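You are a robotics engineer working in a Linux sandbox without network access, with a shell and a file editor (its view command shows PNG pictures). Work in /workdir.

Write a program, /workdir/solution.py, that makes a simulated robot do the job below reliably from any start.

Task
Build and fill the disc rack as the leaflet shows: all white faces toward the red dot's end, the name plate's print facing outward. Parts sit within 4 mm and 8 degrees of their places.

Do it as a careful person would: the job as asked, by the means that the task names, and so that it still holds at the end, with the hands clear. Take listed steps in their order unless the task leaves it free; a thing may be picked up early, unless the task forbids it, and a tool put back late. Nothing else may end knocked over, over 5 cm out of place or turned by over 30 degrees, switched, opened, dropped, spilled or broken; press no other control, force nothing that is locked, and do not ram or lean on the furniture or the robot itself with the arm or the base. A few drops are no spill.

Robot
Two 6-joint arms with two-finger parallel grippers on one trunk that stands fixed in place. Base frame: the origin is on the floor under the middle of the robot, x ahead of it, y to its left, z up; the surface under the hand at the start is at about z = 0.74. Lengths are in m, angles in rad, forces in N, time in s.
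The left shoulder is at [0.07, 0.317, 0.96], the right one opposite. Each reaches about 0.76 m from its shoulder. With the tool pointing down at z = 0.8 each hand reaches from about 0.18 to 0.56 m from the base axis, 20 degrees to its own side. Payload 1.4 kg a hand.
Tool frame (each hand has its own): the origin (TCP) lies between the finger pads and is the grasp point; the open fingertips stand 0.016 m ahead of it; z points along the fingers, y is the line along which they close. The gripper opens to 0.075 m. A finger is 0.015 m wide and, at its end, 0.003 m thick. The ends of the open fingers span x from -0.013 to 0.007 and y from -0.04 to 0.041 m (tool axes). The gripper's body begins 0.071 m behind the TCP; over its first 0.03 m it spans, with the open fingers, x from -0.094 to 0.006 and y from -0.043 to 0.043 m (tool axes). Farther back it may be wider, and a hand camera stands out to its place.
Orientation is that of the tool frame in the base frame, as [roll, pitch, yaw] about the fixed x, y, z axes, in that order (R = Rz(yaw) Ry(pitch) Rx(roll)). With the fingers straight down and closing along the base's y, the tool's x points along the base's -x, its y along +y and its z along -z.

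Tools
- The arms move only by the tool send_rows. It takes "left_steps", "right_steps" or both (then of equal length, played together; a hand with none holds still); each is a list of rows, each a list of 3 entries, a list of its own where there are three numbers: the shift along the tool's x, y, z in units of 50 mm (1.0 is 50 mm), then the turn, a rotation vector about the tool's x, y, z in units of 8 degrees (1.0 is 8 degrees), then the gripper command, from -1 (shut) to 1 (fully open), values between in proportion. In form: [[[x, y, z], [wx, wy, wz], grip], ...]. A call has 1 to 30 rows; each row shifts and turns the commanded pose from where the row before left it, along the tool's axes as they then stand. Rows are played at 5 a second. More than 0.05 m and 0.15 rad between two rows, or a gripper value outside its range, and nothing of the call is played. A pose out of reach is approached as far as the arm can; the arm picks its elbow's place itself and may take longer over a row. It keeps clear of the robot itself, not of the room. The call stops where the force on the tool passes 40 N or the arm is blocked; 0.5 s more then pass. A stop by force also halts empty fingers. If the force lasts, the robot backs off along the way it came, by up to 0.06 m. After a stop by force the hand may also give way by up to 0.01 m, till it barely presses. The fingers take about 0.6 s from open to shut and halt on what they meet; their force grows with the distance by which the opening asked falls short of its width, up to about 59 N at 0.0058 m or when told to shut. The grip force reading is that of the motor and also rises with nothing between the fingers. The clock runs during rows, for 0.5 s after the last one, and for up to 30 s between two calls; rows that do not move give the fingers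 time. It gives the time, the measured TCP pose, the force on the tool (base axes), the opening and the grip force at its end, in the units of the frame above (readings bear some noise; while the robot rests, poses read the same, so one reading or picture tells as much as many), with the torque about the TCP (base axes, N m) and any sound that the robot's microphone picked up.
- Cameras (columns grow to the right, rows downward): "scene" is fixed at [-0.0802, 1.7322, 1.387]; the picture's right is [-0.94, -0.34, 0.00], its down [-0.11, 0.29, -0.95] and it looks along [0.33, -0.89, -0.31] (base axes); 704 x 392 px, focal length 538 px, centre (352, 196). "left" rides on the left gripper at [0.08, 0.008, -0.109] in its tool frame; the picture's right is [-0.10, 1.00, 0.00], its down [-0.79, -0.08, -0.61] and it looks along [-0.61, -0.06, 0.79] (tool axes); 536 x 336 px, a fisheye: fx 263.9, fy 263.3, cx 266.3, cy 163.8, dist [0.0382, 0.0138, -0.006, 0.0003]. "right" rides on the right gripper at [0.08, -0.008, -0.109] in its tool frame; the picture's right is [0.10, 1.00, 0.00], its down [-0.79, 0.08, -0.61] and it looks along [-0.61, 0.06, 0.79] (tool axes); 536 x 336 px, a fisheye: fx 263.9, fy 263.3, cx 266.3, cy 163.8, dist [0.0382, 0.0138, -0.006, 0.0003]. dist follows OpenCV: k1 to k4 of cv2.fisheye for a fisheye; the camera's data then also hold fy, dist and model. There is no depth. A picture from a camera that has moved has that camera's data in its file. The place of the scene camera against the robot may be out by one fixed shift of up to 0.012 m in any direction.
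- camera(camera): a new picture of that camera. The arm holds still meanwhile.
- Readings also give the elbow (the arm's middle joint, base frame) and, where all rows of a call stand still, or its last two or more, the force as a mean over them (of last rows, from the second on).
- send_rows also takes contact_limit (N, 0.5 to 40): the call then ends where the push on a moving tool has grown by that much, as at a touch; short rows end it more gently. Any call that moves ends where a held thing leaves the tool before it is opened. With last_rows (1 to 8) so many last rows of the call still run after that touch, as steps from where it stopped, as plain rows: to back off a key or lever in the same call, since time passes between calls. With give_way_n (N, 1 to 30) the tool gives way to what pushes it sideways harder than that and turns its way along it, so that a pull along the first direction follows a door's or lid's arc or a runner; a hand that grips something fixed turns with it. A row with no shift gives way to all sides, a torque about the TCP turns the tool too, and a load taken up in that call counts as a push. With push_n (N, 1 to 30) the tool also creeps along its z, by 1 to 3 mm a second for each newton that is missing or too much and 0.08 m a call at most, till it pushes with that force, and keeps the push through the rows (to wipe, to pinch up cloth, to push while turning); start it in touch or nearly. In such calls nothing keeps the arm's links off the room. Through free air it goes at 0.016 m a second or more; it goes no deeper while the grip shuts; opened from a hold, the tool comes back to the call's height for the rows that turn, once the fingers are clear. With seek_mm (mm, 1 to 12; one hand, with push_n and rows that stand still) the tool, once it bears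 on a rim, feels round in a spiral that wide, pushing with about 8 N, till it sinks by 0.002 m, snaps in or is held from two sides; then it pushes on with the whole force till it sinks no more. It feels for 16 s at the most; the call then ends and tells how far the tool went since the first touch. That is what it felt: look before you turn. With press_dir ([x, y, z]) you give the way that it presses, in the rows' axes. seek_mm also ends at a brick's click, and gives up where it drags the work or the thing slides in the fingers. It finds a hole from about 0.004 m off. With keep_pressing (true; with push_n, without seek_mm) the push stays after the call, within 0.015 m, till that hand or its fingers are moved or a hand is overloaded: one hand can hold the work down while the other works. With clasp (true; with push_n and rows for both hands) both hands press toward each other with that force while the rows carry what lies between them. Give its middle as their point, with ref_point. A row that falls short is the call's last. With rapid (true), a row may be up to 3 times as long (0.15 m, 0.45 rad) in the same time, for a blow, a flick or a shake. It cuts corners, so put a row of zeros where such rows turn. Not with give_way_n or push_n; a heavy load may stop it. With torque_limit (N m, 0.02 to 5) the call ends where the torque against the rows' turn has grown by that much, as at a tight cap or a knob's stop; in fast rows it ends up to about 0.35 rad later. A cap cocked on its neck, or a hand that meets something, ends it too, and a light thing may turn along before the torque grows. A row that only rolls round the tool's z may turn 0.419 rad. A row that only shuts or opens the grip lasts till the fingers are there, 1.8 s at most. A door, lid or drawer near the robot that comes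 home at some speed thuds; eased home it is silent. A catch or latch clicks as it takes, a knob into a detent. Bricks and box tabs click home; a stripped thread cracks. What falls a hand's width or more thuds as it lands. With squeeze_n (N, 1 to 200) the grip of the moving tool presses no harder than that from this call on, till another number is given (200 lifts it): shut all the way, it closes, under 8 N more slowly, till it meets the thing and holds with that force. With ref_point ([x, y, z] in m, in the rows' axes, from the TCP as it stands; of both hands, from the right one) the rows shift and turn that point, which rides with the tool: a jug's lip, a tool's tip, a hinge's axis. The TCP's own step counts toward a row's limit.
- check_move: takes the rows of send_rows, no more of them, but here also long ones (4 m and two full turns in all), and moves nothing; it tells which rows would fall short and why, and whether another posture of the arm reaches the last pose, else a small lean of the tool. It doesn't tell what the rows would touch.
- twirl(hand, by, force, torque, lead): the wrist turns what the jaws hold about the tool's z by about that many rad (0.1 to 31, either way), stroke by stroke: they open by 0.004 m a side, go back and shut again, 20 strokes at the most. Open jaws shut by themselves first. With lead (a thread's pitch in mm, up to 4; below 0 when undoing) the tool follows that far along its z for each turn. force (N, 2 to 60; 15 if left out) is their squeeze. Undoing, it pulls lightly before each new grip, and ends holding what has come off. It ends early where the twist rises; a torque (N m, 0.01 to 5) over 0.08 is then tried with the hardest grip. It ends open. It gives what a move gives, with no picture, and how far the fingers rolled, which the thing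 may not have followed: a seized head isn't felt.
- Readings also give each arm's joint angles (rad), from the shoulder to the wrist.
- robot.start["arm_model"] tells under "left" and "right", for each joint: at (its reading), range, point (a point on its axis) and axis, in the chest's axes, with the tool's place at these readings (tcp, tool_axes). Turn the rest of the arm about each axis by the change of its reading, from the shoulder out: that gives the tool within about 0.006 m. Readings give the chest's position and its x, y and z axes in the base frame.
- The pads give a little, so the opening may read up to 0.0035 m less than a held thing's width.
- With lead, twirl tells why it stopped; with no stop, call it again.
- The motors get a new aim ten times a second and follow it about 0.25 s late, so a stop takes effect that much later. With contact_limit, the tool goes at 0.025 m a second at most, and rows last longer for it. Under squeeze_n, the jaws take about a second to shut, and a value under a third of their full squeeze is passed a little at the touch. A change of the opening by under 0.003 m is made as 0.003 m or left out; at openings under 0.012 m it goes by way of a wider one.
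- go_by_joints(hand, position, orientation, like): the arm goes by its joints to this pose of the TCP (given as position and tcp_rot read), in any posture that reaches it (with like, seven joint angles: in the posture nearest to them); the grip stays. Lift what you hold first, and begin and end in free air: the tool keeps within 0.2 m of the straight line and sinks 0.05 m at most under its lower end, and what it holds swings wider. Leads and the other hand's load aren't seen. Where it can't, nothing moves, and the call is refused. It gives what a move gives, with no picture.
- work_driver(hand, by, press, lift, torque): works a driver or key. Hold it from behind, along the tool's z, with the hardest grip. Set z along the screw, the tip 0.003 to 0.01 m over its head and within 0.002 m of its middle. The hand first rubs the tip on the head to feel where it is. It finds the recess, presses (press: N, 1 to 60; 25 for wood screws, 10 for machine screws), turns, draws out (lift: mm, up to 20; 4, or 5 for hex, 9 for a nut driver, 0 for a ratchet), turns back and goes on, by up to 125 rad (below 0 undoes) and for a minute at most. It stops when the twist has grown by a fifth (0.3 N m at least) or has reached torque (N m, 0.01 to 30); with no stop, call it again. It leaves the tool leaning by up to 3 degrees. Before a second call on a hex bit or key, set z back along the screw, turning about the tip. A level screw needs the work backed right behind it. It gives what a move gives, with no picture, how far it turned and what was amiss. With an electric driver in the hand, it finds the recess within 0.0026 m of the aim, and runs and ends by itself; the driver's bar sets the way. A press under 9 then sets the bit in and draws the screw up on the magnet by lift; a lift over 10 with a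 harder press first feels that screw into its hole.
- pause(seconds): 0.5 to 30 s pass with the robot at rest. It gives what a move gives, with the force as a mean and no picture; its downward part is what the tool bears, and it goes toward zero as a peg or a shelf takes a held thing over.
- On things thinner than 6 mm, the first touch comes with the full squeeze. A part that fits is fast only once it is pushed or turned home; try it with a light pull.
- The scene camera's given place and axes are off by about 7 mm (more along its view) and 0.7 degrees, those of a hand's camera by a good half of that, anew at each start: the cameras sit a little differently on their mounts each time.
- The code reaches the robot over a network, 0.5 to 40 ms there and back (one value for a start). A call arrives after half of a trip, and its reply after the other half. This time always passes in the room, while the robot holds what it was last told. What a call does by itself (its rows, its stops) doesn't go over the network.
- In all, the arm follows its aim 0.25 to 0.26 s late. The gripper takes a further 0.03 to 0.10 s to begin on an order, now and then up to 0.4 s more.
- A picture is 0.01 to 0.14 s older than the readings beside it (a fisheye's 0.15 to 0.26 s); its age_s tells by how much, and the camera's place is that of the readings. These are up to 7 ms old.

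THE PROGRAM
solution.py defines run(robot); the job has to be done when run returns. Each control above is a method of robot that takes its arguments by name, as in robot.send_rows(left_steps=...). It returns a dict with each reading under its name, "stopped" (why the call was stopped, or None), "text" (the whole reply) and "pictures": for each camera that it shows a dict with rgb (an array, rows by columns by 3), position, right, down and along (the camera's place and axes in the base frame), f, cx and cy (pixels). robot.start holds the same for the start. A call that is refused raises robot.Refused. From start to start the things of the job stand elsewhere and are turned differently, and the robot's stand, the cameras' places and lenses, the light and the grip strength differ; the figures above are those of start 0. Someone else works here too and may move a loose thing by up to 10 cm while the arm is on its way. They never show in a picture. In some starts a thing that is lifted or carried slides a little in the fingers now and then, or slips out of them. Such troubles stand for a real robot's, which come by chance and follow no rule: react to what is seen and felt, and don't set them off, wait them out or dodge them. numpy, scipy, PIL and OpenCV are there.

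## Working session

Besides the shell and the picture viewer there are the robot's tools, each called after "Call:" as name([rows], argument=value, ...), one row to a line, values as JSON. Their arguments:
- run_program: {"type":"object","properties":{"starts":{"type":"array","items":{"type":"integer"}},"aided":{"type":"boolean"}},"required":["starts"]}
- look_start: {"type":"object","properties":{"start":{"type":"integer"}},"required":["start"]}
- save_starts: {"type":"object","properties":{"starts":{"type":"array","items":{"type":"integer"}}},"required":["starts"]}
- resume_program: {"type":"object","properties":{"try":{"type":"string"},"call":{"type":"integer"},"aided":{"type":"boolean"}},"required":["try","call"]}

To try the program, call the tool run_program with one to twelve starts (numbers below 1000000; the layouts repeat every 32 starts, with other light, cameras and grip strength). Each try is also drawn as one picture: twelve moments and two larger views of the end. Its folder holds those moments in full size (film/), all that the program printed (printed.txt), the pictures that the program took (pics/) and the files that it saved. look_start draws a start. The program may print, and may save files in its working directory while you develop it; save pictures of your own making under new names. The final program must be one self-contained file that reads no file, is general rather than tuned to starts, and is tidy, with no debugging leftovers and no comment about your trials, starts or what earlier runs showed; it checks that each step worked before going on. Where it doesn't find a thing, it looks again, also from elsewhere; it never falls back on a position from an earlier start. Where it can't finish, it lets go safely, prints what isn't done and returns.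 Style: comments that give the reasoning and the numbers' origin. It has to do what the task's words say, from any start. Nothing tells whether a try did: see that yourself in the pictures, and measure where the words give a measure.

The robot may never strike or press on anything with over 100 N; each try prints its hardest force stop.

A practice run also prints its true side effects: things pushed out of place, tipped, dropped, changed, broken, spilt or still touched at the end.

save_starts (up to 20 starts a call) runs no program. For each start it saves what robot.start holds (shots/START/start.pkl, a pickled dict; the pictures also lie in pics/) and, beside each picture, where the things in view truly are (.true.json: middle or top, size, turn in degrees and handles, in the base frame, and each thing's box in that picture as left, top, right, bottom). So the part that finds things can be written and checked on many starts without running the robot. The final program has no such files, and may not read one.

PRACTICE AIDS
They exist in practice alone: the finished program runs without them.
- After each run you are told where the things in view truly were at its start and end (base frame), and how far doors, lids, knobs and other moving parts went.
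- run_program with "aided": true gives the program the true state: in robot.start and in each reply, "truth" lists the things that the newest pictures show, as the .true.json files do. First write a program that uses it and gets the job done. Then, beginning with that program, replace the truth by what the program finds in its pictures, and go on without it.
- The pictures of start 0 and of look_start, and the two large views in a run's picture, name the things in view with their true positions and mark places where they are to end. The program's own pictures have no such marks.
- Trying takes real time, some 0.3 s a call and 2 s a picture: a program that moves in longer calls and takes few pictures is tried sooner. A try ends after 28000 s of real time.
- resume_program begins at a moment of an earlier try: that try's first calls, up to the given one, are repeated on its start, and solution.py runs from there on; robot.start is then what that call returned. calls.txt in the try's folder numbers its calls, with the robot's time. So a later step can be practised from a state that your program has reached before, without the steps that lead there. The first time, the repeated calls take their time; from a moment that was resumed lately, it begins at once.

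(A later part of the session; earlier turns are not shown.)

```bash
cd /workdir; ls; wc -l src/*.py; ls runs | tail -20
```

```text
__pycache__
build.sh
dev
exp
pics
runs
shots
solution.py
solution_033.py
src
src_016
src_018
src_021
src_025
src_027
src_029
src_030
src_033
src_pre
start0
summ.py
up.py
v
   142 src/10_geometry.py
   331 src/20_shapes.py
   121 src/30_belief.py
   334 src/40_vision.py
   111 src/45_parts.py
   213 src/50_arm.py
   161 src/55_plan.py
   572 src/60_job.py
    48 src/90_dev.py
  2033 total
032_start273
033_start22
033_start23
033_start24
033_start25
033_start26
033_start27
033_start28
033_start29
033_start30
033_start31
035_start26
035_start28
035_start31
036_start26
036_start274
036_start343
036_start346
036_start348
036_start351
```

```bash
cd /workdir; cat src/60_job.py
```

```text
# ---------------------------------------------------------------------------------------------
# The job
# ---------------------------------------------------------------------------------------------

# Spots whose pictures together cover the bench that the arms reach, the middle first. A second
# round, 13 cm to the right, shows what the hand hid in the first.
LOOKOUTS = np.array([(x, y - aside) for aside in (0, 0.13) for x, y in [
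    (0.42, 0.3), (0.42, -0.12), (0.24, -0.08), (0.24, 0.22), (0.62, -0.08), (0.42, 0.55),
    (0.4, -0.38), (0.62, 0.22), (0.42, 0.06), (0.22, -0.35), (0.62, -0.35), (0.22, 0.46),
    (0.62, 0.5)]])


def in_fingers(held, slide_mm):
    """The doubt about a part in the fingers. The pads fix it across them; between them it can
    slide, mostly down and out of the hand, and turn."""
    closing, out = np.eye(3)[abs(held[1:3, :3]).argmax(1)]
    return doubt(np.where(closing, 0.2, np.where(out, slide_mm, 0.5)),
                 np.where(closing, 1.5 * slide_mm, 0.4))


class Entry:
    """The way of a held part into a seat of this depth, in the frame of the seat's parent.
    The joints are soft, so a part that lands on the rim presses with a few newtons only. It
    sticks there, and the next picture shows that it has not sunk.

    Each stage has the depth (mm) that proves it, and its stations: the height over the mouth (mm),
    the shift toward the end wall (mm) and the share of the tilt."""
    STRAIGHT = [(3.5, [(height, 0, 0) for height in (2, 1, 0, -1.5, -3, -5, -7, -9.5)])]
    # A slab has half a millimetre of play all round, which the arm achieves in one direction at
    # best. So it dips one corner in, slides it to the end wall, and rights itself against that.
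    CORNER_FIRST = [(2.6, [(1, -3, 1), (-0.5, -3, 1), (-2, -3, 1), (-4.3, -3, 1)]),
                    (3.5, [(-4.3, 0, 1), (-4.3, 3, 1), (-4.3, 5, 1), (-4.5, 5, 0.8), (-5, 5, 0.6),
                           (-6, 5, 0.4), (-7, 4, 0.2), (-8, 2, 0), (-8, 0, 0)])]

    def __init__(self, arm, parent, seat, depth):
        self.arm, self.parent, self.seat, self.depth = arm, parent, seat, depth
        self.part = arm.load()
        tool = seat @ inverse(self.part.state)
        self.across = abs(tool[:3, 1]).round()
        along = np.cross(Z, self.across)
        self.along = along * np.sign(along @ tool[:3, 0])  # the camera has to see the low corner
        self.corner, self.tilt, self.stages = seat[:3, 3], 0.0, self.STRAIGHT
        if isinstance(self.part.shape, Slab):
            _, width, height = self.part.shape.size
            self.corner = self.corner + self.along * width / 2 - Z * height / 2
            self.tilt, self.stages = 6.5 * MM / width, self.CORNER_FIRST
        # From the corner's place at the mouth: where it is aimed, and where it has got to.
        self.lead = self.got = np.zeros(3)

    def station(self, height_mm, wallward_mm, tilted):
        way = Z * (self.depth + height_mm * MM) + self.along * wallward_mm * MM + self.lead
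        return (shift(*self.corner + way) @ turn(np.cross(Z, self.along) * self.tilt * tilted)
                @ shift(*-self.corner) @ self.seat)

    def above(self, height):
        return shift(z=height) @ self.station(*self.stages[0][1][0])

    def lower(self, places, stride=0.035):
        """Move the part through these places, and give how deep it is then seen to be."""
        arm, part, parent = self.arm, self.part, self.parent
        tools = [parent.world() @ place @ inverse(part.state) for place in places]
        arm.move(*tools, stride=stride, rest=1)
        arm.belief.loosen(arm.slots[6:12], 2.4 * JOINT_PLAY)  # a touch bends the arm
        view = arm.view()
        view.fit(parent.root().family(), tries=3)
        view.fit([part], need=0.1)
        offset = inverse(parent.world()) @ part.world() @ inverse(self.seat)
        self.got = apply(offset, self.corner) - self.corner - Z * self.depth
        NOTE({4: "A", 8: "A", 9: "B", 1: "C" if stride < .01 else "R"}[len(places)], part.name, np.array([self.got @ self.across, -self.got @ self.along, self.got[2]]) / MM, turn_of(inverse(self.seat) @ inverse(parent.world()) @ part.world()) / DEG, arm.force)
        return -self.got[2]

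    def attempt(self):
        """Go through the stages and on down to the seat. Gives whether the part is in."""
        for number, (proof_mm, rows) in enumerate(self.stages):
            sunk = self.lower([self.station(*row) for row in rows])
            if sunk < proof_mm * MM and number == 0 and abs(self.got @ self.across) < 0.5 * MM:
                sunk = self.lower([self.station(*rows[-1])])  # well aimed: the arm may only lag
            if sunk < proof_mm * MM:
                return False
        # A part that is 10 mm in falls home when let go; pulled out, it could lift the rail.
        home = self.depth - 2.5 * MM
        return any(self.lower([self.seat], stride=0.004) > enough
                   for enough in (home, home, min(home, 10 * MM)))

    def adjust(self, misses):
        """Aim a little against the last miss. In case the sight is off, stray farther each time,
        on a spiral that steps by the golden angle."""
        miss = np.clip(self.got @ self.across, -1.5 * MM, 1.5 * MM) * self.across
        if self.stages is self.STRAIGHT:
            miss += np.clip(self.got @ self.along, -5 * MM, 5 * MM) * self.along
        stray = np.cos(2.4 * misses) * self.across + np.sin(2.4 * misses) * self.along
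        self.lead = 0.1 * MM * misses * stray - 0.3 * miss


class Job:
    def __init__(self, robot):
        self.belief = belief = Belief()
        self.arms = self.left, self.right = Arm(robot, belief, "left"), Arm(robot, belief, "right")
        Body(belief, "shelf", Shelf()).put(None, shift())
        self.plinth = Body(belief, "plinth", Plinth())
        self.holder = Body(belief, "holder", Holder())
        self.leaflet = Body(belief, "leaflet", Leaflet())
        self.full_rack = Body(belief, "full rack", FullRack())
        self.rail, self.plate = make_rail(belief), make_plate(belief)
        self.dividers = [make_divider(belief, k + 1) for k in range(7)]
        self.discs = [make_disc(belief, k + 1) for k in range(8)]
        self.to_do = [self.rail, *self.dividers, *self.discs, self.plate]
        self.things = [self.plinth, self.holder, self.rail, self.leaflet, *self.to_do[1:]]
        for part, home in zip(self.dividers + [self.plate], DIVIDER_HOMES + [PLATE_HOME]):
            home = shift(*np.array(home) * MM) @ turn(-Z * np.pi / 2 * (part is self.plate))
            part.sockets.append((self.holder, home))
            part.put(self.holder, home, doubt((0.4, 0.4, 0.1), 1))
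        self.builder = None  # the arm that has the dividers on its side
        for arm in self.arms:
            arm.view(robot.start["pictures"][arm.name]).fit([arm.hand])

    # -- finding things

    def nearer_arm(self, spot):
        return min(self.arms, key=lambda arm: length(spot - arm.base[:2]))

    def park(self, arm):
        goal = hand_at(arm.base + (0.24, 0.1 * arm.side, 0), 20 * DEG * arm.side)
        if apart(arm.world(), goal) > 0.03:
            arm.travel(goal)

    def make_room(self, arm):
        self.park(self.right if arm is self.left else self.left)

    def overlook(self, spot, pitches=PITCHES):
        """Take stock from a picture of this spot of the bench, from 0.32 m up. The spot lies 18
        degrees off the fingers' direction, in the part of the picture that the hand leaves free."""
        arm = self.nearer_arm(spot)
        way = spot - arm.base[:2]
        tools = []
        for pitch in pitches:
            tool = hand_at(0 * Z, bearing(way), pitch)
            eye = np.r_[spot - unit(way) * 0.32 * np.tan(pitch + 18 * DEG), TABLE + 0.32]
            tools.append(shift(*eye - (tool @ arm.camera.state)[:3, 3]) @ tool)
        self.make_room(arm)
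        steepest = max(tools, key=lambda tool: min(arm.slack(tool), 0.03))
        arm.travel(steepest, opening=None if arm.load() else 0.015)
        arm.move(rest=1)
        view = arm.view()
        if not arm.load():
            view.fit([arm.hand])
        self.take_stock(view)
        return view

    def take_stock(self, view):
        """Check the known things against the picture, and look for the others, large ones first.
        A false match would mislead about the arm. So the things are first fitted all together, and
        the leaflet, whose print is full of straight edges, is left where it was found."""
        loose = [thing for thing in self.things if thing.loose() and thing is not self.leaflet]
        if loose:
            view.fit([member for thing in loose for member in thing.family()], reach=45)
        for thing in self.things:
            if thing in loose:
                thing.may_have_slid(1, 0.3)
                if not view.fit(thing.family(), need=0.55, tries=3) and view.overlooks(thing):
                    thing.lose()
                    NOTE("GONE", thing.name)
            if thing.state is None and thing not in self.discs:
                sockets = [socket for socket in thing.sockets if socket[0].known()]
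                view.recognise(thing, view.sightings(thing.shape), sockets)
        lost = [disc for disc in self.discs if disc.state is None]
        if self.rail.known():
            lost = [disc for disc in lost if not view.recognise(disc, [], disc.sockets)]
        for place in view.sightings(Disc) if lost else []:
            if lost and view.recognise(lost[0], [place]):
                lost.pop(0)
        view.chart()
        NOTE("stock", len(lost), "discs lost")

    def search(self, wanted, looks=None):
        """Look over the bench till these things are known, first where they were last seen."""
        spots = list(LOOKOUTS)
        for body in wanted:
            if not body.known() and body.root().last_seen is not None:
                last = body.root().last_seen[:2, 3]
                spots = [last] + sorted(LOOKOUTS, key=lambda spot: length(spot - last))
        for spot in spots[:looks]:
            if not all(body.known() for body in wanted):
                self.overlook(spot)

    def find(self, *wanted):
        self.search(wanted)
        missing = [body.name for body in wanted if not body.known()]
        if missing:
            raise Setback("no picture shows the " + ", ".join(missing))

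    def start_afresh(self):
        """One false match can spoil much of what is believed, so measure all of it anew."""
        for arm in self.arms:
            self.park(arm)
            arm.forget_errors()
        for thing in self.things:
            if thing.loose():
                thing.lose()
        self.search(self.things)

    def sight(self, arm, body):
        """Take a picture, and from it the place of this thing. If the picture fits badly, the
        thing may have been nudged; if that doesn't explain it, the thing counts as lost."""
        view, root = arm.view(), body.root()
        if root.parent:
            seen = view.fit([root], need=0.45)  # the other hand hides much of it
        else:
            # Parts rock a little in their sockets, so a filled rack fits less well than one thing.
            before, need = self.belief.save(), 0.45 if len(root.family()) > 8 else 0.55
            root.may_have_slid(0.7, 0.2)
            seen, at_rest = view.fit(root.family(), need, tries=3), self.belief.save()
            if seen < 0.8:
                self.belief.restore(before)
                root.may_have_slid(8, 3)
                if view.fit(root.family(), need=max(0.62, seen + 0.1)):
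                    NOTE("SHIFTED", root.name)
                    return view
                self.belief.restore(at_rest)
            if not seen:
                root.lose()
        if not seen:
            raise Setback(f"the {root.name} is not where it was")
        return view

    def check_grip(self, view, part):
        """Find the part in the fingers. It has slid only if that fits clearly better."""
        before = self.belief.save()
        part.put(part.parent, part.gripped, in_fingers(part.gripped, 0.5))
        firm, as_gripped = view.fit([part], need=0.1), self.belief.save()
        self.belief.restore(before)
        part.put(part.parent, part.gripped, in_fingers(part.gripped, 3))
        if firm < 0.72 and view.fit([part], need=max(0.6, firm + 0.18)):
            NOTE("SLID", part.name, inverse(part.gripped) @ part.state)
            part.gripped = part.state
        else:
            self.belief.restore(as_gripped)

    # -- handling

    def aim(self, arm, body, place, within):
        """Bring the tool, or the part that it holds, to a place in the body's frame, by sight."""
        def goal():
            return body.world() @ place @ inverse(arm.load().state if arm.load() else shift())

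        for _ in range(4):
            if length((goal() - arm.world())[:3, 3]) > 0.08:
                arm.travel(goal())
            arm.settle(goal(), 0.8 * within)
            view = self.sight(arm, body)
            if arm.load():
                self.check_grip(view, arm.load())
            NOTE("aim", body.name, inverse(arm.world()) @ goal())
            miss = apart(arm.world(), goal())
            if miss < within:
                return
        if miss > 3 * within:
            raise Setback(f"the hand stays {miss / MM:.0f} mm off its aim at the {body.name}")

    def close_on(self, arm, part, guise, grip):
        """Shut the fingers on the part; guise is the frame in it to which the grip refers.
        The pads give, so the opening may read up to 3.5 mm under the part's width."""
        arm.move(opening=0, rest=2)
        felt = arm.opening
        if not max(grip.width - 4 * MM, grip.width / 3) < felt < grip.width + 2 * MM:
            arm.move(opening=grip.opening, rest=2)
            if felt < grip.width / 3 and part.parent not in self.arms:
                part.lose()
            raise Setback(f"the fingers shut to {felt / MM:.0f} mm at the {part.name}")
        # The pads square the part up; what the hand missed in their plane stays.
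        miss = inverse(arm.world()) @ part.world() @ guise @ grip.tool
        miss = shift(miss[0, 3], 0, miss[2, 3]) @ turn(Y * turn_of(miss))
        part.grip, part.gripped = grip, miss @ inverse(grip.tool)
        part.put(arm, part.gripped, in_fingers(part.gripped, 0.5))

    def take(self, part, pick):
        """Come down on the part in stages, grip it and lift it. The last 3 mm go in one step,
        since fingertips that touch the bench can't be corrected sideways."""
        arm, grip = pick.arm, pick.grip
        if part.parent is arm:
            return
        guise, up = inverse(part.world()) @ pick.frame, part.world()[2, :3]
        self.make_room(arm)
        arm.travel(shift(z=0.05) @ pick.frame @ grip.tool, grip.opening)
        play = max(1 * MM, (grip.opening - grip.width) / 4)
        for height, within in ((50 * MM, 15 * MM), (18 * MM, play), (3 * MM, 1.5 * MM)):
            self.aim(arm, part, shift(*up * height) @ guise @ grip.tool, within)
        arm.move(part.world() @ guise @ grip.tool)
        self.close_on(arm, part, guise, grip)
        arm.rise(0.04)

    def hand_over(self, part, pick, put, held_out):
        """One hand holds the part out in this pose, and the other takes it by its faces."""
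        giver, taker, tool = pick.arm, put.arm, put.grip.tool
        self.make_room(giver)
        giver.travel(held_out @ pick.grip.tool)
        giver.move()
        self.check_grip(giver.view(), part)
        NOTE("given", part.state @ pick.grip.tool)
        # The arms' errors add up, so the taker keeps wide of the giver till it has seen the part.
        outside = shift(*0.035 * pick.grip.tool[:3, 2]) @ tool @ shift(z=-0.045)
        taker.travel(part.world() @ outside, put.grip.opening)
        self.aim(taker, part, outside, 15 * MM)
        self.aim(taker, part, tool @ shift(z=-0.028), 4 * MM)
        self.aim(taker, part, tool, 1.5 * MM)
        self.close_on(taker, part, shift(), put.grip)
        giver.move(opening=pick.grip.opening, rest=1)
        away = shift(*0.04 * taker.world()[:3, 2])
        giver.move(away @ giver.world() @ shift(z=-0.04), stride=0.02)

    def insert(self, arm, parent, seat, depth):
        """Put the held part into its seat; if it catches, lift it and aim anew."""
        entry = Entry(arm, parent, seat, depth)
        self.make_room(arm)
        arm.travel(parent.world() @ entry.above(33 * MM) @ inverse(entry.part.state))
        self.aim(arm, parent, entry.above(33 * MM), 6 * MM)
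        for misses in range(10):
            self.aim(arm, parent, entry.above(2 * MM), 1.3 * MM)
            unbent = self.belief.save()
            if entry.attempt():
                return
            self.belief.restore(unbent)
            arm.rise(16 * MM - entry.got[2])
            entry.adjust(misses)
        raise Setback(f"the {entry.part.name} does not go in")

    def let_go(self, arm, parent, place, deviations):
        """Open no wider than the neighbours in the rack allow, and draw the hand up."""
        part = arm.load()
        part.put(parent, place, deviations)
        arm.move(opening=min(arm.opening + 6.5 * MM, part.grip.opening), rest=1)
        arm.rise(0.035)

    def set_down(self, arm, suits=lambda place: True):
        """Put the held part on a free place of the bench that suits."""
        part = arm.load()
        place = next(filter(suits, free_places(part, arm, part.grip)), None)
        if place is None:
            for spot in LOOKOUTS[:4]:
                self.overlook(spot)
            raise Setback(f"no free place is known for the {part.name}")
        goal = place @ inverse(part.state)
        self.make_room(arm)
        arm.travel(shift(z=0.04) @ goal)
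        arm.settle(shift(z=0.015) @ goal, 3 * MM)
        arm.move(shift(z=-1 * MM) @ goal, stride=0.005)
        self.let_go(arm, None, part.world(), doubt(2, 1))

    def rake(self, part):
        """Push a part that no grip reaches toward the open bench, with a stroke of 5 cm. One that
        stands in the holder is pushed toward its middle, and takes it along by some 3 cm."""
        here = part.world()
        around = apply(here, part.shape.points) - here[:3, 3]
        ways = [unit((part.parent.world() - here)[:3, 3] * (X + Y))] if part.parent else spokes(24)

        def loss(stroke):
            way = [shift(*stroke * share) @ here for share in (0.3, 0.6, 1)]
            rooms = [min(room_on_way(part, frames), 0.02) for frames in (way, way[-1:])]
            return length(way[-1][:2, 3] - EASY_SPOT) - 3 * sum(rooms)

        def rear_rim(ahead):
            """The slanting fingers have to start the farther back, the taller the part is."""
            start = here[:3, 3] + ahead * (around @ (ahead - Z / 2)).min()
            return shift(*start) @ turn(Z * bearing(ahead)) @ turn(Y * np.pi / 2)

        # The gain of a whole stroke outweighs any awkward posture.
        frames = [(60 * loss(0.05 * ahead), rear_rim(ahead))
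                  for ahead in ways if loss(0.05 * ahead) < loss(0 * ahead)]
        picks = holds(part, product(self.arms, rakes()), frames, spread=True)
        if not picks:
            part.root().lose()
            raise Setback(f"the {part.name} is out of reach")
        arm, tool = picks[0].arm, picks[0].frame @ picks[0].grip.tool
        self.make_room(arm)
        arm.travel(shift(z=0.04) @ tool, opening=0)
        for height, within in ((40 * MM, 15 * MM), (15 * MM, 3 * MM)):
            self.aim(arm, part, inverse(here) @ shift(z=height) @ tool, within)
        tool = part.world() @ inverse(here) @ tool
        arm.move(tool, shift(*0.05 * picks[0].frame[:3, 2]) @ tool, stride=0.005)
        NOTE("dragged", picks[0].frame[:3, 2], tool[:3, 2], arm.joints / DEG, picks[0].grip.cost, arm.force)
        arm.rise(0.04)
        part.root().lose()

    def tow(self, arm):
        """With the seated rail still in hand, slide the rack nearer if it stands far out. Where a
        joint reverses, its friction lifts the hand by up to 5 mm, so it is aimed 8 mm too low."""
        way = towing(self.plinth, arm)
        if len(way) > 1:
            NOTE("PULL", (inverse(self.plinth.world()) @ way[-1])[:2, 3])
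            tool = inverse(self.plinth.world()) @ arm.world()
            pressing = [shift(z=-8 * MM) @ frame @ tool for frame in way]
            arm.move(*pressing, way[-1] @ tool, stride=0.007)
            arm.settle(way[-1] @ tool, 2 * MM)
            self.plinth.state = way[-1]
            self.plinth.may_have_slid(3, 2)
            self.sight(arm, self.plinth)
            NOTE("TOWED", inverse(self.plinth.world() @ tool) @ arm.world(), arm.force)
            if apart(arm.world(), self.plinth.world() @ tool) > 5 * MM:
                raise Setback("the rail has come off its pegs")

    def back_off(self):
        """After a setback, draw the empty hands back and lift the loaded ones."""
        for arm in sorted(self.arms, key=lambda arm: bool(arm.load())):
            if arm.clearance([arm.world()], arm.opening, load=arm.load())[0] < 0.02:
                if arm.load():
                    arm.rise(0.04)
                else:
                    arm.move(arm.world() @ shift(z=-0.04), stride=0.015)

    # -- the leaflet's steps

    def picks(self, part, place=None):
        """The ways to take the part from where it is, or from this place."""
        if place is None and part.parent in self.arms:
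            return [SimpleNamespace(arm=part.parent, grip=part.grip, cost=0)]
        place = part.world() if place is None else place
        frames = [(cost, place @ symmetry @ turn(Y * lean * DEG)) for symmetry in part.symmetries
                  for lean, cost in part.leans.items() if not lean or place[2, 2] > 0.9]
        return holds(part, product(self.arms, part.grips), frames, spread=True)

    def relay(self, part, suits):
        """Bring the part to a place on the bench that suits. True once it is there."""
        self.find(part)
        picks = self.picks(part)
        if picks:
            NOTE("RELAY", part.name, picks[0].arm.name, picks[0].cost)
            self.take(part, picks[0])
            self.set_down(picks[0].arm, suits)
        elif part is not self.rail and part.parent in (None, self.holder):
            NOTE("DRAG", part.name, part.world()[:2, 3])
            self.rake(part)
        else:
            part.root().lose()
            raise Setback(f"the {part.name} is out of reach")
        return bool(picks)

    def clear_site(self):
        """Move the discs that lie where the rack is to be towed, or that it would shut in."""
        def pick_costs():
            return np.array([min([9] + [pick.cost for pick in self.picks(disc)]) for disc in discs])

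        self.find(self.plinth, self.holder)
        self.builder = self.nearer_arm(self.holder.world()[:2, 3])
        discs = [disc for disc in self.discs if disc.known()]
        way = towing(self.plinth, self.builder, [self.rail, *discs])
        self.full_rack.put(None, way[-1])
        later = pick_costs()
        self.full_rack.lose()
        in_the_way = [disc for disc, harder in zip(discs, later - pick_costs())
                      if harder > 0.4 or swept(way, disc.world())]
        for disc in in_the_way:
            self.persist(self.relay, disc, lambda place: not swept(way, place))

    def read_plate(self):
        """Look at the name plate aslant, to see on which side the print is."""
        self.find(self.plate)
        view = self.overlook(self.plate.world()[:2, 3], PITCHES[PITCHES > 12 * DEG])
        NOTE("INK", *(view.ink(self.plate) if self.plate.known() else ()))
        if self.plate.known() and not view.confirms(self.plate):
            self.plate.state = self.plate.state @ turn(Z * np.pi)
        return self.plate.known()

    def advance(self, alike, parent, seat, depth):
        """Put one of these parts into the seat and give it, or bring one to a place from which that
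        can be done. Near ones go first, as they are in the way to the far ones. One that has
        fallen goes last, when the others no longer hem it in."""
        def seated(part):
            return part.parent is parent and length((part.state - seat)[:3, 3]) < 3 * MM

        def rank(part):
            return (not seated(part), part.parent not in (*self.arms, parent), not part.known(),
                    part.fallen, length(part.world()[:2, 3]) if part.loose() else 0)

        self.search(alike, looks=2)
        part = min(alike, key=rank)
        self.find(parent, part)
        if seated(part):
            return part
        ways = product(self.arms, [grip for grip in part.grips if abs(grip.tool[0, 1]) > 0.9])
        frames = [(0, parent.world() @ seat @ symmetry) for symmetry in part.symmetries]
        puts = holds(part, ways, frames, spread=False, headroom=depth + 0.03)
        if not puts:
            raise Setback(f"the place of the {part.name} is out of reach")
        # Rather set the part down and grip it anew than put it in with an awkward hand.
        puts = [put for put in puts if put.cost < puts[0].cost + (1.5 if part.parent else 0.7)]
        plan = best_plan(part, self.picks(part), puts)
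        if not plan:
            self.relay(part, lambda place: best_plan(
                part, [pick for pick in self.picks(part, place) if pick.cost < 1], puts))
            return None
        pick, put, held_out = plan
        NOTE("PLAN", part.name, pick.arm.name, pick.cost, put.arm.name, put.cost, part.grips.index(pick.grip), part.grips.index(put.grip))
        arm, guise = put.arm, inverse(parent.world()) @ put.frame
        self.take(part, pick)
        if arm is not pick.arm:
            self.hand_over(part, pick, put, held_out)
        self.insert(arm, parent, guise, depth)
        if part is self.rail and arm is self.builder:
            self.tow(arm)
        self.let_go(arm, parent, seat, doubt(0.4, 0.2 if part is self.rail else 0.7))
        arm.move()
        view = self.sight(arm, parent)
        NOTE("SEATED", part.name, view.support([part]), view.confirms(part))
        # Pale wood on pale wood shows only half of its edges.
        if view.support([part]) < 0.3 or not view.confirms(part):
            part.lose()
            raise Setback(f"the {part.name} does not show in its place")
        return part

    def persist(self, step, *arguments):
        """Repeat a step till it is done. It begins each time from what is known by then."""
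        setback = None
        for attempt in range(12):
            try:
                if setback:
                    print(f"Trying again, as {setback}.")
                    self.back_off()
                    if attempt == 6:
                        self.start_afresh()
                outcome = step(*arguments)
                if outcome:
                    return outcome
                setback = None
            except Setback as new:
                NOTE("SETBACK", str(new))
                setback = new
                for arm in self.arms:
                    arm.failures.append(arm.world())
        raise setback or Setback("moving the parts about leads nowhere")

    def install(self, parts, parent, seats, depth):
        for part in parts:
            part.sockets += [(parent, seat) for seat in seats]
        for seat in seats:
            alike = [part for part in parts if part in self.to_do]
            self.to_do.remove(self.persist(self.advance, alike, parent, seat, depth))
            for arm in self.arms:
                arm.failures.clear()

    def build(self):
        try:
            self.search(self.things)
            self.clear_site()
        except Setback as setback:
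            print(f"Going on, though {setback}.")  # each step looks again for what it needs
            self.persist(self.clear_hands)
        self.install([self.rail], self.plinth, [RAIL_SEAT], depth=14 * MM)
        self.install(self.dividers, self.rail, DIVIDER_SEATS, depth=18 * MM)
        self.install(self.discs, self.rail, DISC_SEATS, depth=29 * MM)
        self.persist(self.read_plate)
        self.install([self.plate], self.plinth, [PLATE_SEAT], depth=9 * MM)

    def clear_hands(self):
        """Put down what is still held, and bring both hands up and away."""
        self.back_off()
        for arm in self.arms:
            if arm.load():
                self.set_down(arm)
        for arm in self.arms:
            self.park(arm)
        return True


def run(robot):
    job = Job(robot)
    for work in (job.build, lambda: job.persist(job.clear_hands)):
        try:
            work()
        except Setback as setback:
            print(f"Giving up, as {setback}.")
    if job.to_do:
        print("Not put in: " + ", ".join(part.name for part in job.to_do) + ".")
```

```bash
cd /workdir; cat src/10_geometry.py src/20_shapes.py
```

```text
"""Build and fill the disc rack in the leaflet's order: rail, dividers, discs, name plate.

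The parts fit with about a millimetre of play, while the arms' readings are out by several
millimetres and degrees. So every grasp and every insertion is aimed through the hand camera:
edge models of the parts are fitted to the picture, and one Kalman filter turns these fits into
the places of the parts and the errors of the arms. The last millimetre is found by touch.

Poses are 4 x 4 matrices. Lengths are in metres and angles in radians, unless written with MM
or DEG. The parts' sizes were measured in hand camera pictures.
"""
from functools import cached_property
from itertools import compress, islice, product
from types import SimpleNamespace

import cv2
import numpy as np
from scipy.spatial import ConvexHull
from scipy.spatial.transform import Rotation

MM = 1e-3
DEG = np.pi / 180
TABLE = 0.74  # height of the bench, from the robot's description
FOCUS = 264  # pixels a radian in the hand cameras, likewise
X, Y, Z = np.eye(3)


class Setback(Exception):
    """A step did not work out; the text says what was seen or felt."""


# ---------------------------------------------------------------------------------------------
# Poses
# ---------------------------------------------------------------------------------------------

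def pose(rotation, place):
    matrix = np.eye(4)
    matrix[:3, :3], matrix[:3, 3] = rotation, place
    return matrix


def shift(x=0.0, y=0.0, z=0.0):
    return pose(np.eye(3), (x, y, z))


def turn(vector):
    return pose(cv2.Rodrigues(np.asarray(vector, float))[0], 0)


def turn_of(frame):
    return Rotation.from_matrix(frame[:3, :3]).as_rotvec()


def inverse(frame):
    return pose(frame[:3, :3].T, -frame[:3, :3].T @ frame[:3, 3])


def apply(frame, points):
    return np.asarray(points) @ frame[:3, :3].T + frame[:3, 3]


def length(vectors):
    return np.linalg.norm(vectors, axis=-1)


def unit(vector):
    return vector / length(vector)


def bearing(vector):
    return np.arctan2(vector[1], vector[0])


def blend(start, end, share):
    """The pose that lies this share of the straight way from start to end."""
    step = inverse(start) @ end
    return start @ shift(*step[:3, 3] * share) @ turn(turn_of(step) * share)


# The middle of the fingertips' end faces in the tool frame (robot's description; the faces
# span x from -2 to 7 mm, and from there a heel slopes back at 45 degrees).
FINGERTIP = np.array([2.5, 0, 16]) * MM


def hand_at(tip, yaw=0.0, pitch=0.0):
    """The tool pose with the fingertips at tip. Without angles the fingers point down and close
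    along y; pitch swings them toward +x about the closing line."""
    return shift(*tip) @ turn(Z * yaw) @ turn(Y * (np.pi - pitch)) @ shift(*-FINGERTIP)


def apart(tool, other):
    """How far the fingertips of two tool poses are apart, as one length. The way in which they
    close counts fully, as it needs to be the most exact; a degree counts as a millimetre."""
    step = inverse(tool @ shift(*FINGERTIP)) @ other @ shift(*FINGERTIP)
    return max(length(step[:3, 3] * (0.6, 1, 0.5)), length(turn_of(step)) * MM / DEG)


# ---------------------------------------------------------------------------------------------
# Kinematics, with the link lengths and joint ranges of robot.start["arm_model"]
# ---------------------------------------------------------------------------------------------

SHOULDER, UPPER_ARM, FOREARM, WRIST = 0.02, 0.264, 0.2523, 0.074
WRIST_TO_TOOL = shift(0.044, 0, 0.1663)
JOINT_AXES = np.array([Z, Y, Y, Y, X, Z])
# The elbow is counted from the stretched arm, and kept 0.45 rad bent. The rest would gain only
# 13 mm of reach, and there the joints' friction reads as a force that can stop the arm in free air.
JOINT_MIN = np.array([-2.58, -1.535, 0.45, -1.295, -1.535, -2.059])
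JOINT_MAX = np.array([2.58, 2.059, 2.814, 1.775, 1.535, 2.059])
LINKS = [shift(), shift(SHOULDER), shift(z=UPPER_ARM), shift(z=FOREARM), shift(z=WRIST), shift()]


def chain(base, joints):
    """The frames of the six joints, and last that of the tool."""
    frames = [shift(*base)]
    for link, axis, angle in zip(LINKS, JOINT_AXES, joints):
        frames.append(frames[-1] @ link @ turn(axis * angle))
    return frames[1:] + [frames[-1] @ WRIST_TO_TOOL]


def joint_twists(frames):
    """A column for each joint of a chain: the speed that it gives the origin, then its spin."""
    frames = np.array(frames[:6])
    axes = np.einsum("nij,nj->ni", frames[:, :3, :3], JOINT_AXES)
    return np.c_[np.cross(frames[:, :3, 3], axes), axes].T


def joints_for(base, tool, bent=0.0):
    """The joint angles for a tool pose, whether in range or not. The elbow stays this far bent,
    and the arm then points at a pose that is too far."""
    wrist = (tool @ inverse(WRIST_TO_TOOL))[:3, 3] - base
    swing = bearing(wrist)
    local = turn(-Z * swing) @ tool
    slope = np.arctan2(local[0, 2], local[2, 2]) % (2 * np.pi)
    out = length(wrist[:2]) - SHOULDER - WRIST * np.sin(slope)
    up = wrist[2] - WRIST * np.cos(slope)
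    cosine = (out ** 2 + up ** 2 - UPPER_ARM ** 2 - FOREARM ** 2) / (2 * UPPER_ARM * FOREARM)
    elbow = np.arccos(np.clip(cosine, -1, np.cos(bent)))
    shoulder = np.arctan2(out, up) - np.arctan2(FOREARM * np.sin(elbow),
                                                UPPER_ARM + FOREARM * np.cos(elbow))
    return np.array([swing, shoulder, elbow, slope - shoulder - elbow,
                     -np.arcsin(np.clip(local[1, 2], -1, 1)), np.arctan2(local[1, 0], local[1, 1])])


# ---------------------------------------------------------------------------------------------
# Shapes. All figures of this section are millimetres. An edge is a run of samples, each a row
# of: its point, the stretch of edge that it stands for, and the direction toward the brighter
# side (zero where that depends on the light).
# ---------------------------------------------------------------------------------------------

class Solid:
    """A convex piece of a thing: it hides what is behind it, and the hands keep off it."""

    def __init__(self, corners):
        self.corners = np.array(corners, float) * MM
        self.planes = np.unique(ConvexHull(self.corners).equations.round(6), axis=0)

    def filling(self):
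        """Points on the lines between all pairs of corners."""
        shares = np.linspace(0, 0.5, max(3, int(np.ptp(self.corners, axis=0).max() / 0.035)))
        return np.reshape([self.corners[:, None] * share + self.corners * (1 - share)
                           for share in shares], (-1, 3))

    def heights(self, points):
        """How far the points lie outside each face."""
        return points @ self.planes[:, :3].T + self.planes[:, 3]

    def hides(self, points, eye, grown):
        """Whether the line from each point to the eye has a stretch inside all faces."""
        near, far = self.heights(points) - grown, self.heights(eye) - grown
        drop = near - far + 1e-12
        enters = np.where(drop > 0, near / drop, 0).max(1, initial=0)
        leaves = np.where(drop < 0, near / drop, 1).min(1, initial=1)
        return enters < leaves


def box(xs, ys, zs):
    return Solid(list(product(xs, ys, zs)))


def span(middle, width):
    return middle - width / 2, middle + width / 2


def curve(points, bright=0.0):
    points = np.asarray(points, float) * MM
    middles = (points[1:] + points[:-1]) / 2
    return np.hstack([middles, np.diff(points, axis=0), np.broadcast_to(bright, middles.shape)])


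def line(start, end, bright=0.0):
    """Samples about 4 mm apart; the blurred last millimetre at each corner is left out."""
    start, way = np.array(start, float), np.subtract(end, start)
    inset = min(0.2, 1 / length(way))
    shares = np.linspace(inset, 1 - inset, 4 + int(length(way) / 5))
    return curve(start + shares[:, None] * way, bright)


def rectangle(xs, ys, z, dark=0):
    """A level outline; dark = 1 where its inside is always the darker side."""
    return np.vstack([edge for x, y, side in zip(xs, ys, (-dark, dark))
                      for edge in (line((xs[0], y, z), (xs[1], y, z), Y * side),
                                   line((x, ys[0], z), (x, ys[1], z), X * side))])


def box_edges(xs, ys, zs):
    return np.vstack([rectangle(xs, ys, z) for z in zs]
                     + [line((x, y, zs[0]), (x, y, zs[1])) for x, y in product(xs, ys)])


def spokes(count):
    angles = np.linspace(0, 2 * np.pi, count + 1)
    return np.c_[np.cos(angles), np.sin(angles), 0 * angles]


def circle(centre, radius, dark=0, count=16):
    outward = spokes(count)
    return curve(centre + radius * outward, dark * (outward[1:] + outward[:-1]) / 2)


def silhouette(rim, facing, eye):
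    """Of a rim that is dark inside, the part that stands against the background; facing is 1 for
    a top rim and -1 for a bottom one. Where two faces of one dull colour meet, nothing shows."""
    toward = eye - rim[:, :3]
    return rim[((toward * rim[:, 6:]).sum(1) > 0) != (toward[:, 2] * facing > 0)]


def patch(xs, ys):
    """Points that fill a rectangle, for the plan views by which lost things are found."""
    return np.array(list(product(*(np.arange(low, high + 0.1, 2) for low, high in (xs, ys)))))


def surround(half_x, half_y):
    points = patch(span(0, 2 * half_x + 32), span(0, 2 * half_y + 32))
    return points[(abs(points) > [half_x + 4, half_y + 4]).any(1)]


class Shape:
    """solids and outline describe a thing; the rest tells how to find it. Seen from above at the
    given height, it shows its tint at the points inside and not at those outside. Of the places
    with this likeness, so many rivals are kept, at this spacing. yaws are the turns worth trying,
    and stances the poses that look alike from above."""
    solids = []
    likeness, rivals, spacing = 0.4, 2, 40
    proof = 0.6  # the share of its edges that must show; at a wrong place up to half of them do
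    sight = 1000  # from how far away it can be told from other things
    deck = 0  # the height of a flat top on which a dropped part can come to lie
    grown = -0.2  # solids are taken a hair smaller when hiding, or they'd hide their own edges

    def edges(self, eye):
        return self.outline

    @cached_property
    def points(self):
        """Points all over the thing, about 2 cm apart, which stand for it when room is sought."""
        points = np.vstack([solid.filling() for solid in self.solids])
        return points[np.unique((points / (2.5 * MM)).round(), axis=0, return_index=True)[1]]

    def gaps(self, points):
        """How far the points are from the thing, up to 4 cm; below 0 inside it."""
        gaps = np.full(points.shape[:-1], 0.04)
        for solid in self.solids:
            low, high = solid.corners.min(0) - 0.04, solid.corners.max(0) + 0.04
            near = ((low < points) & (points < high)).all(-1)
            gaps[near] = np.minimum(gaps[near], solid.heights(points[near]).max(1))
        return gaps


PEGS = np.array([(-104, 18, 28), (104, 18, 28)])
RED_DOT = (-123, -36, 28)


class Plinth(Shape):
    """The red dot is at -x, the slot for the name plate at -y, which is outward."""
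    solids = [box(span(0, 279.2), span(0, 109.2), (0, 27.4))] + [
        box(span(x, 6), span(y, 6), (27, 42)) for x, y, _ in PEGS]
    outline = np.vstack([box_edges(span(0, 279.2), span(0, 109.2), (0.4, 27.4)),
                         rectangle(span(0, 82), span(-42, 5), 28, dark=1),
                         circle(RED_DOT, 8.2)])
    tint, height, yaws = "red", 22, range(0, 180, 6)
    inside, outside = patch(span(0, 272), span(0, 104)), surround(140, 55)
    stances = [shift(), turn(Z * np.pi)]
    deck = 28

    def edges(self, eye):
        """From low in front, the corners alone can't tell a turn from a shift. The flanks of the
        pegs can, so they count twice."""
        feet = [peg + radius * unit(np.cross(Z, eye / MM - peg))
                for peg in PEGS for radius in (-4, 4)]
        return np.vstack([self.outline] + [line(foot, foot + 14 * Z) for foot in feet] * 2)


PITCH = 19.5  # of the rail's pockets, and so of the gaps between the dividers
POCKETS = PITCH * np.arange(-3, 4)
GAPS = PITCH * np.arange(-3.5, 4)


def pocket_edges(x):
    """A pocket is 9 by 31 mm; the ribs beside it are hollowed to cradle a disc."""
    ys = np.linspace(-13.5, 13.5, 9)
    zs = 41.5 - np.sqrt(22.5 ** 2 - ys ** 2)
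    ribs = [curve(np.c_[0 * ys + x + s * 4.5, ys, zs], X * s) for s in (-1, 1)]
    ends = [line((x - 4.5, s * 15.5, 24), (x + 4.5, s * 15.5, 24), Y * s) for s in (-1, 1)]
    return np.vstack(ribs + ends)


class Rail(Shape):
    """Two side walls with the pockets between them; each end has a peg hole and an end stop."""
    solids = ([box(span(0, 235.5), span(s * 17.6, 4.2), (0, 23.7)) for s in (-1, 1)]
              + [box(span(s * 96, 43.5), span(0, 39.5), (0, 23.7)) for s in (-1, 1)]
              + [box(span(s * 79, 8.6), span(0, 30), (23, 47.6)) for s in (-1, 1)])
    outline = np.vstack([box_edges(span(0, 235.5), span(0, 39.5), (0.2, 23.7))]
                        + [box_edges(span(s * 79, 8.6), span(0, 30), (22, 47.6)) for s in (-1, 1)]
                        + [circle((s * 104, 0, 24), 4.7, dark=1, count=10) for s in (-1, 1)]
                        + [pocket_edges(x) for x in POCKETS])
    solids.append(box(span(0, 148), span(0, 31), (0, 18.5)))  # the ribs, taken as one
    tint, height, yaws = "shade", 20, range(0, 180, 4)
    inside = np.vstack([patch(span(x, 4), span(0, 24)) for x in POCKETS])
    outside = np.vstack([patch(span(x, 4), span(0, 24)) for x in GAPS[1:-1]])
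    stances = [shift()]
    likeness, rivals, spacing = 0.25, 4, 15


DIVIDER_HOMES = [(x, y, 27) for y in (-52.5, 13.5) for x in (-54, -18, 18, 54)][:7]
PLATE_HOME = (0, 67.5, 21)


class Holder(Shape):
    """The dark block in which the dividers and the name plate stand at first."""
    solids = [box(span(0, 160), span(0, 165), (0, 16))]
    tint, height, yaws = "slate", 14, range(0, 90, 6)
    inside, outside = patch(span(0, 156), span(0, 156)), surround(82, 82)
    stances = [turn(Z * quarter * np.pi / 2) for quarter in range(4)]
    deck = 16
    pockets = ([rectangle(span(x, 10.3), span(y, 32.5), 16, dark=1) for x, y, _ in DIVIDER_HOMES]
               + [rectangle(span(0, 82.4), span(PLATE_HOME[1], 6.4), 16, dark=1)])

    def edges(self, eye):
        return np.vstack([silhouette(rectangle(span(0, 160), span(0, 165), z, dark=1), facing, eye)
                          for z, facing in ((0, -1), (16, 1))] + self.pockets)


def lying(size):
    """The poses of a flat part, thin along its x, that lies on either face."""
    return [shift(z=size[0] / 2) @ turn(Y * side * np.pi / 2) for side in (-1, 1)]


class Slab(Shape):
    """A divider or the name plate: origin in the middle, x through its thickness, z up as it is
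    to stand. Bevels make it look smaller than it is."""
    tint, yaws = "edge", range(0, 180, 10)
    likeness, rivals, spacing, sight, proof = 0.15, 10, 15, 450, 0.7

    def __init__(self, size, bevel):
        self.size = np.array(size) * MM
        self.solids = [box(*(span(0, s - bevel) for s in size))]
        # Seen edge-on in the hand, only the short edges tell its height, so they are repeated.
        edges = box_edges(*(span(0, s - bevel) for s in size))
        self.outline = np.repeat(edges, np.where(edges[:, 3], round(24 / size[0]), 1), axis=0)
        self.height, self.stances = size[0], lying(self.size)[:1]
        self.inside, *beside = (
            rectangle(span(0, size[2] + more), span(0, size[1] + more), 0)[:, :2] / MM
            for more in (0, 24, -12))
        self.outside = np.vstack(beside)


class Plate(Slab):
    """The print is on the face toward +x. It fills a band 60 mm long and 10 mm high."""
    ink, blank = (patch(span(0, 60), zs) for zs in ((-4, 2), (10, 12)))

    def __init__(self):
        super().__init__((4, 80, 30), bevel=0.3)
        self.stances = [turn(Z * yaw) @ stance for yaw in (0, np.pi) for stance in lying(self.size)]


class Disc(Shape):
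    """Origin in the middle; the half toward +x is white, the other one black."""
    size = np.array([10, 44, 44]) * MM
    solids = [Solid(np.vstack([np.roll(21.8 * spokes(36) + Z * z, 1, 1) for z in (-4.8, 4.8)]))]
    tint, height, yaws = "grey", 7, [0]
    inside = np.vstack([r * spokes(2 * r)[:, :2] for r in range(3, 20, 2)])
    outside = np.vstack([r * spokes(2 * r)[:, :2] for r in range(28, 37, 2)])
    stances = lying(size)
    rivals, sight = 12, 500

    def edges(self, eye):
        """Worked out with the disc's axis as z, and then turned round to x. Where half of the
        flank looks narrower than 1.5 pixels, its seam and its far rim merge into one edge."""
        def flank_wider(rim, pixels):
            toward = eye - rim[:, :3]
            outward = (toward * rim[:, 6:]).sum(1)
            return outward * 5 * MM * FOCUS > pixels * length(toward) * abs(toward[:, 2])

        eye = np.roll(eye, -1)
        rims = []
        for facing in (-1, 1):
            rim = silhouette(circle(Z * 4.8 * facing, 21.9, dark=1, count=36), facing, eye)
            rims.append(rim if eye[2] * facing > 0 else rim[flank_wider(rim, 1.5)])
        rims[1][:, 6:] = 0  # the white half may look lighter or darker than what is behind it
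        seam = circle(0 * Z, 22.05, dark=1, count=36)
        seam = seam[flank_wider(seam, 0)]
        seam[:, 6:] = flank_wider(seam, 1.5)[:, None] * Z
        spread = np.arccos(min(1, 22 * MM / length(eye[:2])))
        flanks = [turn(Z * (bearing(eye) + side * spread))[:3, 0] * 22 for side in (-1, 1)]
        # Seen edge-on, only these two short lines tell the disc's height, so they count twice.
        ends = [line(flank - 5 * Z, flank + 5 * Z) for flank in flanks] * 2
        return np.roll(np.vstack([*rims, seam, *ends]).reshape(-1, 3, 3), 1, 2).reshape(-1, 9)


class Leaflet(Shape):
    """An A3 sheet that leans back by 30 degrees on a flat foot, and faces the robot. The origin is
    the middle of its lower edge. Only the lower ends of its sides stand out against the bench; they
    alone tell how far along it stands, so they are repeated."""
    solids = [Solid([(x, y, z) for x in span(0, 420) for y, z in ((0, 3), (149, 260), (160, 3))]),
              box(span(0, 420), (0, 190), (0, 3))]
    outline = np.vstack([line((-210, 0, 3), (210, 0, 3))]
                        + [line((x, 0, 3), (x, 40, 72)) for x in span(0, 420)] * 4)
    tint, height, yaws = "grey", 3, range(-150, -29, 4)
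    inside = patch(span(0, 412), (4, 14))
    borders = [patch(span(0, 412), (-12, -8)),
               patch(span(-240, 30), (-10, 20)), patch(span(240, 30), (-10, 20))]
    outside = np.vstack(borders)
    stances = [shift()]
    rivals, spacing, proof = 12, 30, 0.75


class FullRack(Shape):
    """The room that the rail with its discs will take up, in the plinth's frame."""
    solids = [box(span(0, 170), span(18, 44), (0, 91)), box(span(0, 236), span(18, 40), (0, 52))]


class Shelf(Shape):
    """The robot's own beam and the arms' feet on it, in the base frame, with the 12 mm by which
    the robot keeps its hands off them (as check_move tells). Those 12 mm hide nothing."""
    solids = [box((-82, 172), (-462, 462), (813, 907))] + [
        box((0, 180), span(y, 130), (880, 925)) for y in (-300, 300)]
    grown = -12


class Hand(Shape):
    """The gripper in the tool frame. BACK and HEEL trace a finger's outline as its own camera
    sees it (y counts from the pad); fitting them tells how the camera sits on its mount."""
    BACK = np.array([(6.8, 3.57, 10.1), (6.7, 4.84, 3.5), (6.55, 6.08, -2.65), (6.45, 7.35, -10.2),
                     (6.4, 9.88, -17.2), (6.4, 13.98, -26.65), (6.55, 17.3, -35.2),
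                     (6.8, 20.4, -42.9), (7.2, 22.8, -50), (7.5, 23.7, -54.4), (7.9, 24.1, -58.6)])
    HEEL = np.array([(0.8, 0.57, 17.1), (-3, -0.32, 13.9), (-7.9, -0.24, 9.6), (-15.5, -0.06, 2.5),
                     (-24.5, 0.53, -6.7), (-33, 1.1, -16.3), (-41, 1.5, -26.3)])
    SECTIONS = [((-2, 7), 3, 16), ((-28, 7), 7.4, -10), ((-72, 8), 24, -55)]  # x, thickness, z
    CASING = [box((-94, 6), (-45, 45), (-105, -62)), box((-85, 0), (-40, 40), (-200, -105))]
    CAMERA = Solid([(80 + 0.61 * back + 0.79 * up, y, -109 - 0.79 * back + 0.61 * up)
                    for back, up, y in product((4, 35), (-20, 20), (-30, 30))])
    grown = 1.5  # edges this near to the black fingers would be taken for the fingers' own

    def __init__(self, opening):
        self.half = opening / MM / 2
        self.fingers = [Solid([(x, side * (self.half + y), z) for xs, thick, z in pair
                               for x in xs for y in (0, thick)])
                        for pair in zip(self.SECTIONS, self.SECTIONS[1:]) for side in (-1, 1)]
        self.solids = self.fingers + self.CASING + [self.CAMERA]

    def margins(self):
        """The room that each point needs: 1 mm at the fingertips, which are aimed by sight, and
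        10 mm from the casing on."""
        return np.interp(self.points[:, 2] / MM, (-60, 10), (10, 1)) * MM

    def edges(self, eye):
        runs = []
        for side in (-1, 1):
            end = np.array([(8.2, 0.3, 12.1), (8.2, 2.2, 12.1)])
            for trace, bright in ((self.BACK, Y * side), (self.HEEL, -Y * side), (end, Z)):
                trace = (trace + Y * self.half) * (1, side, 1)
                runs += [line(a, b, bright) for a, b in zip(trace, trace[1:])]
        return np.vstack(runs)
```

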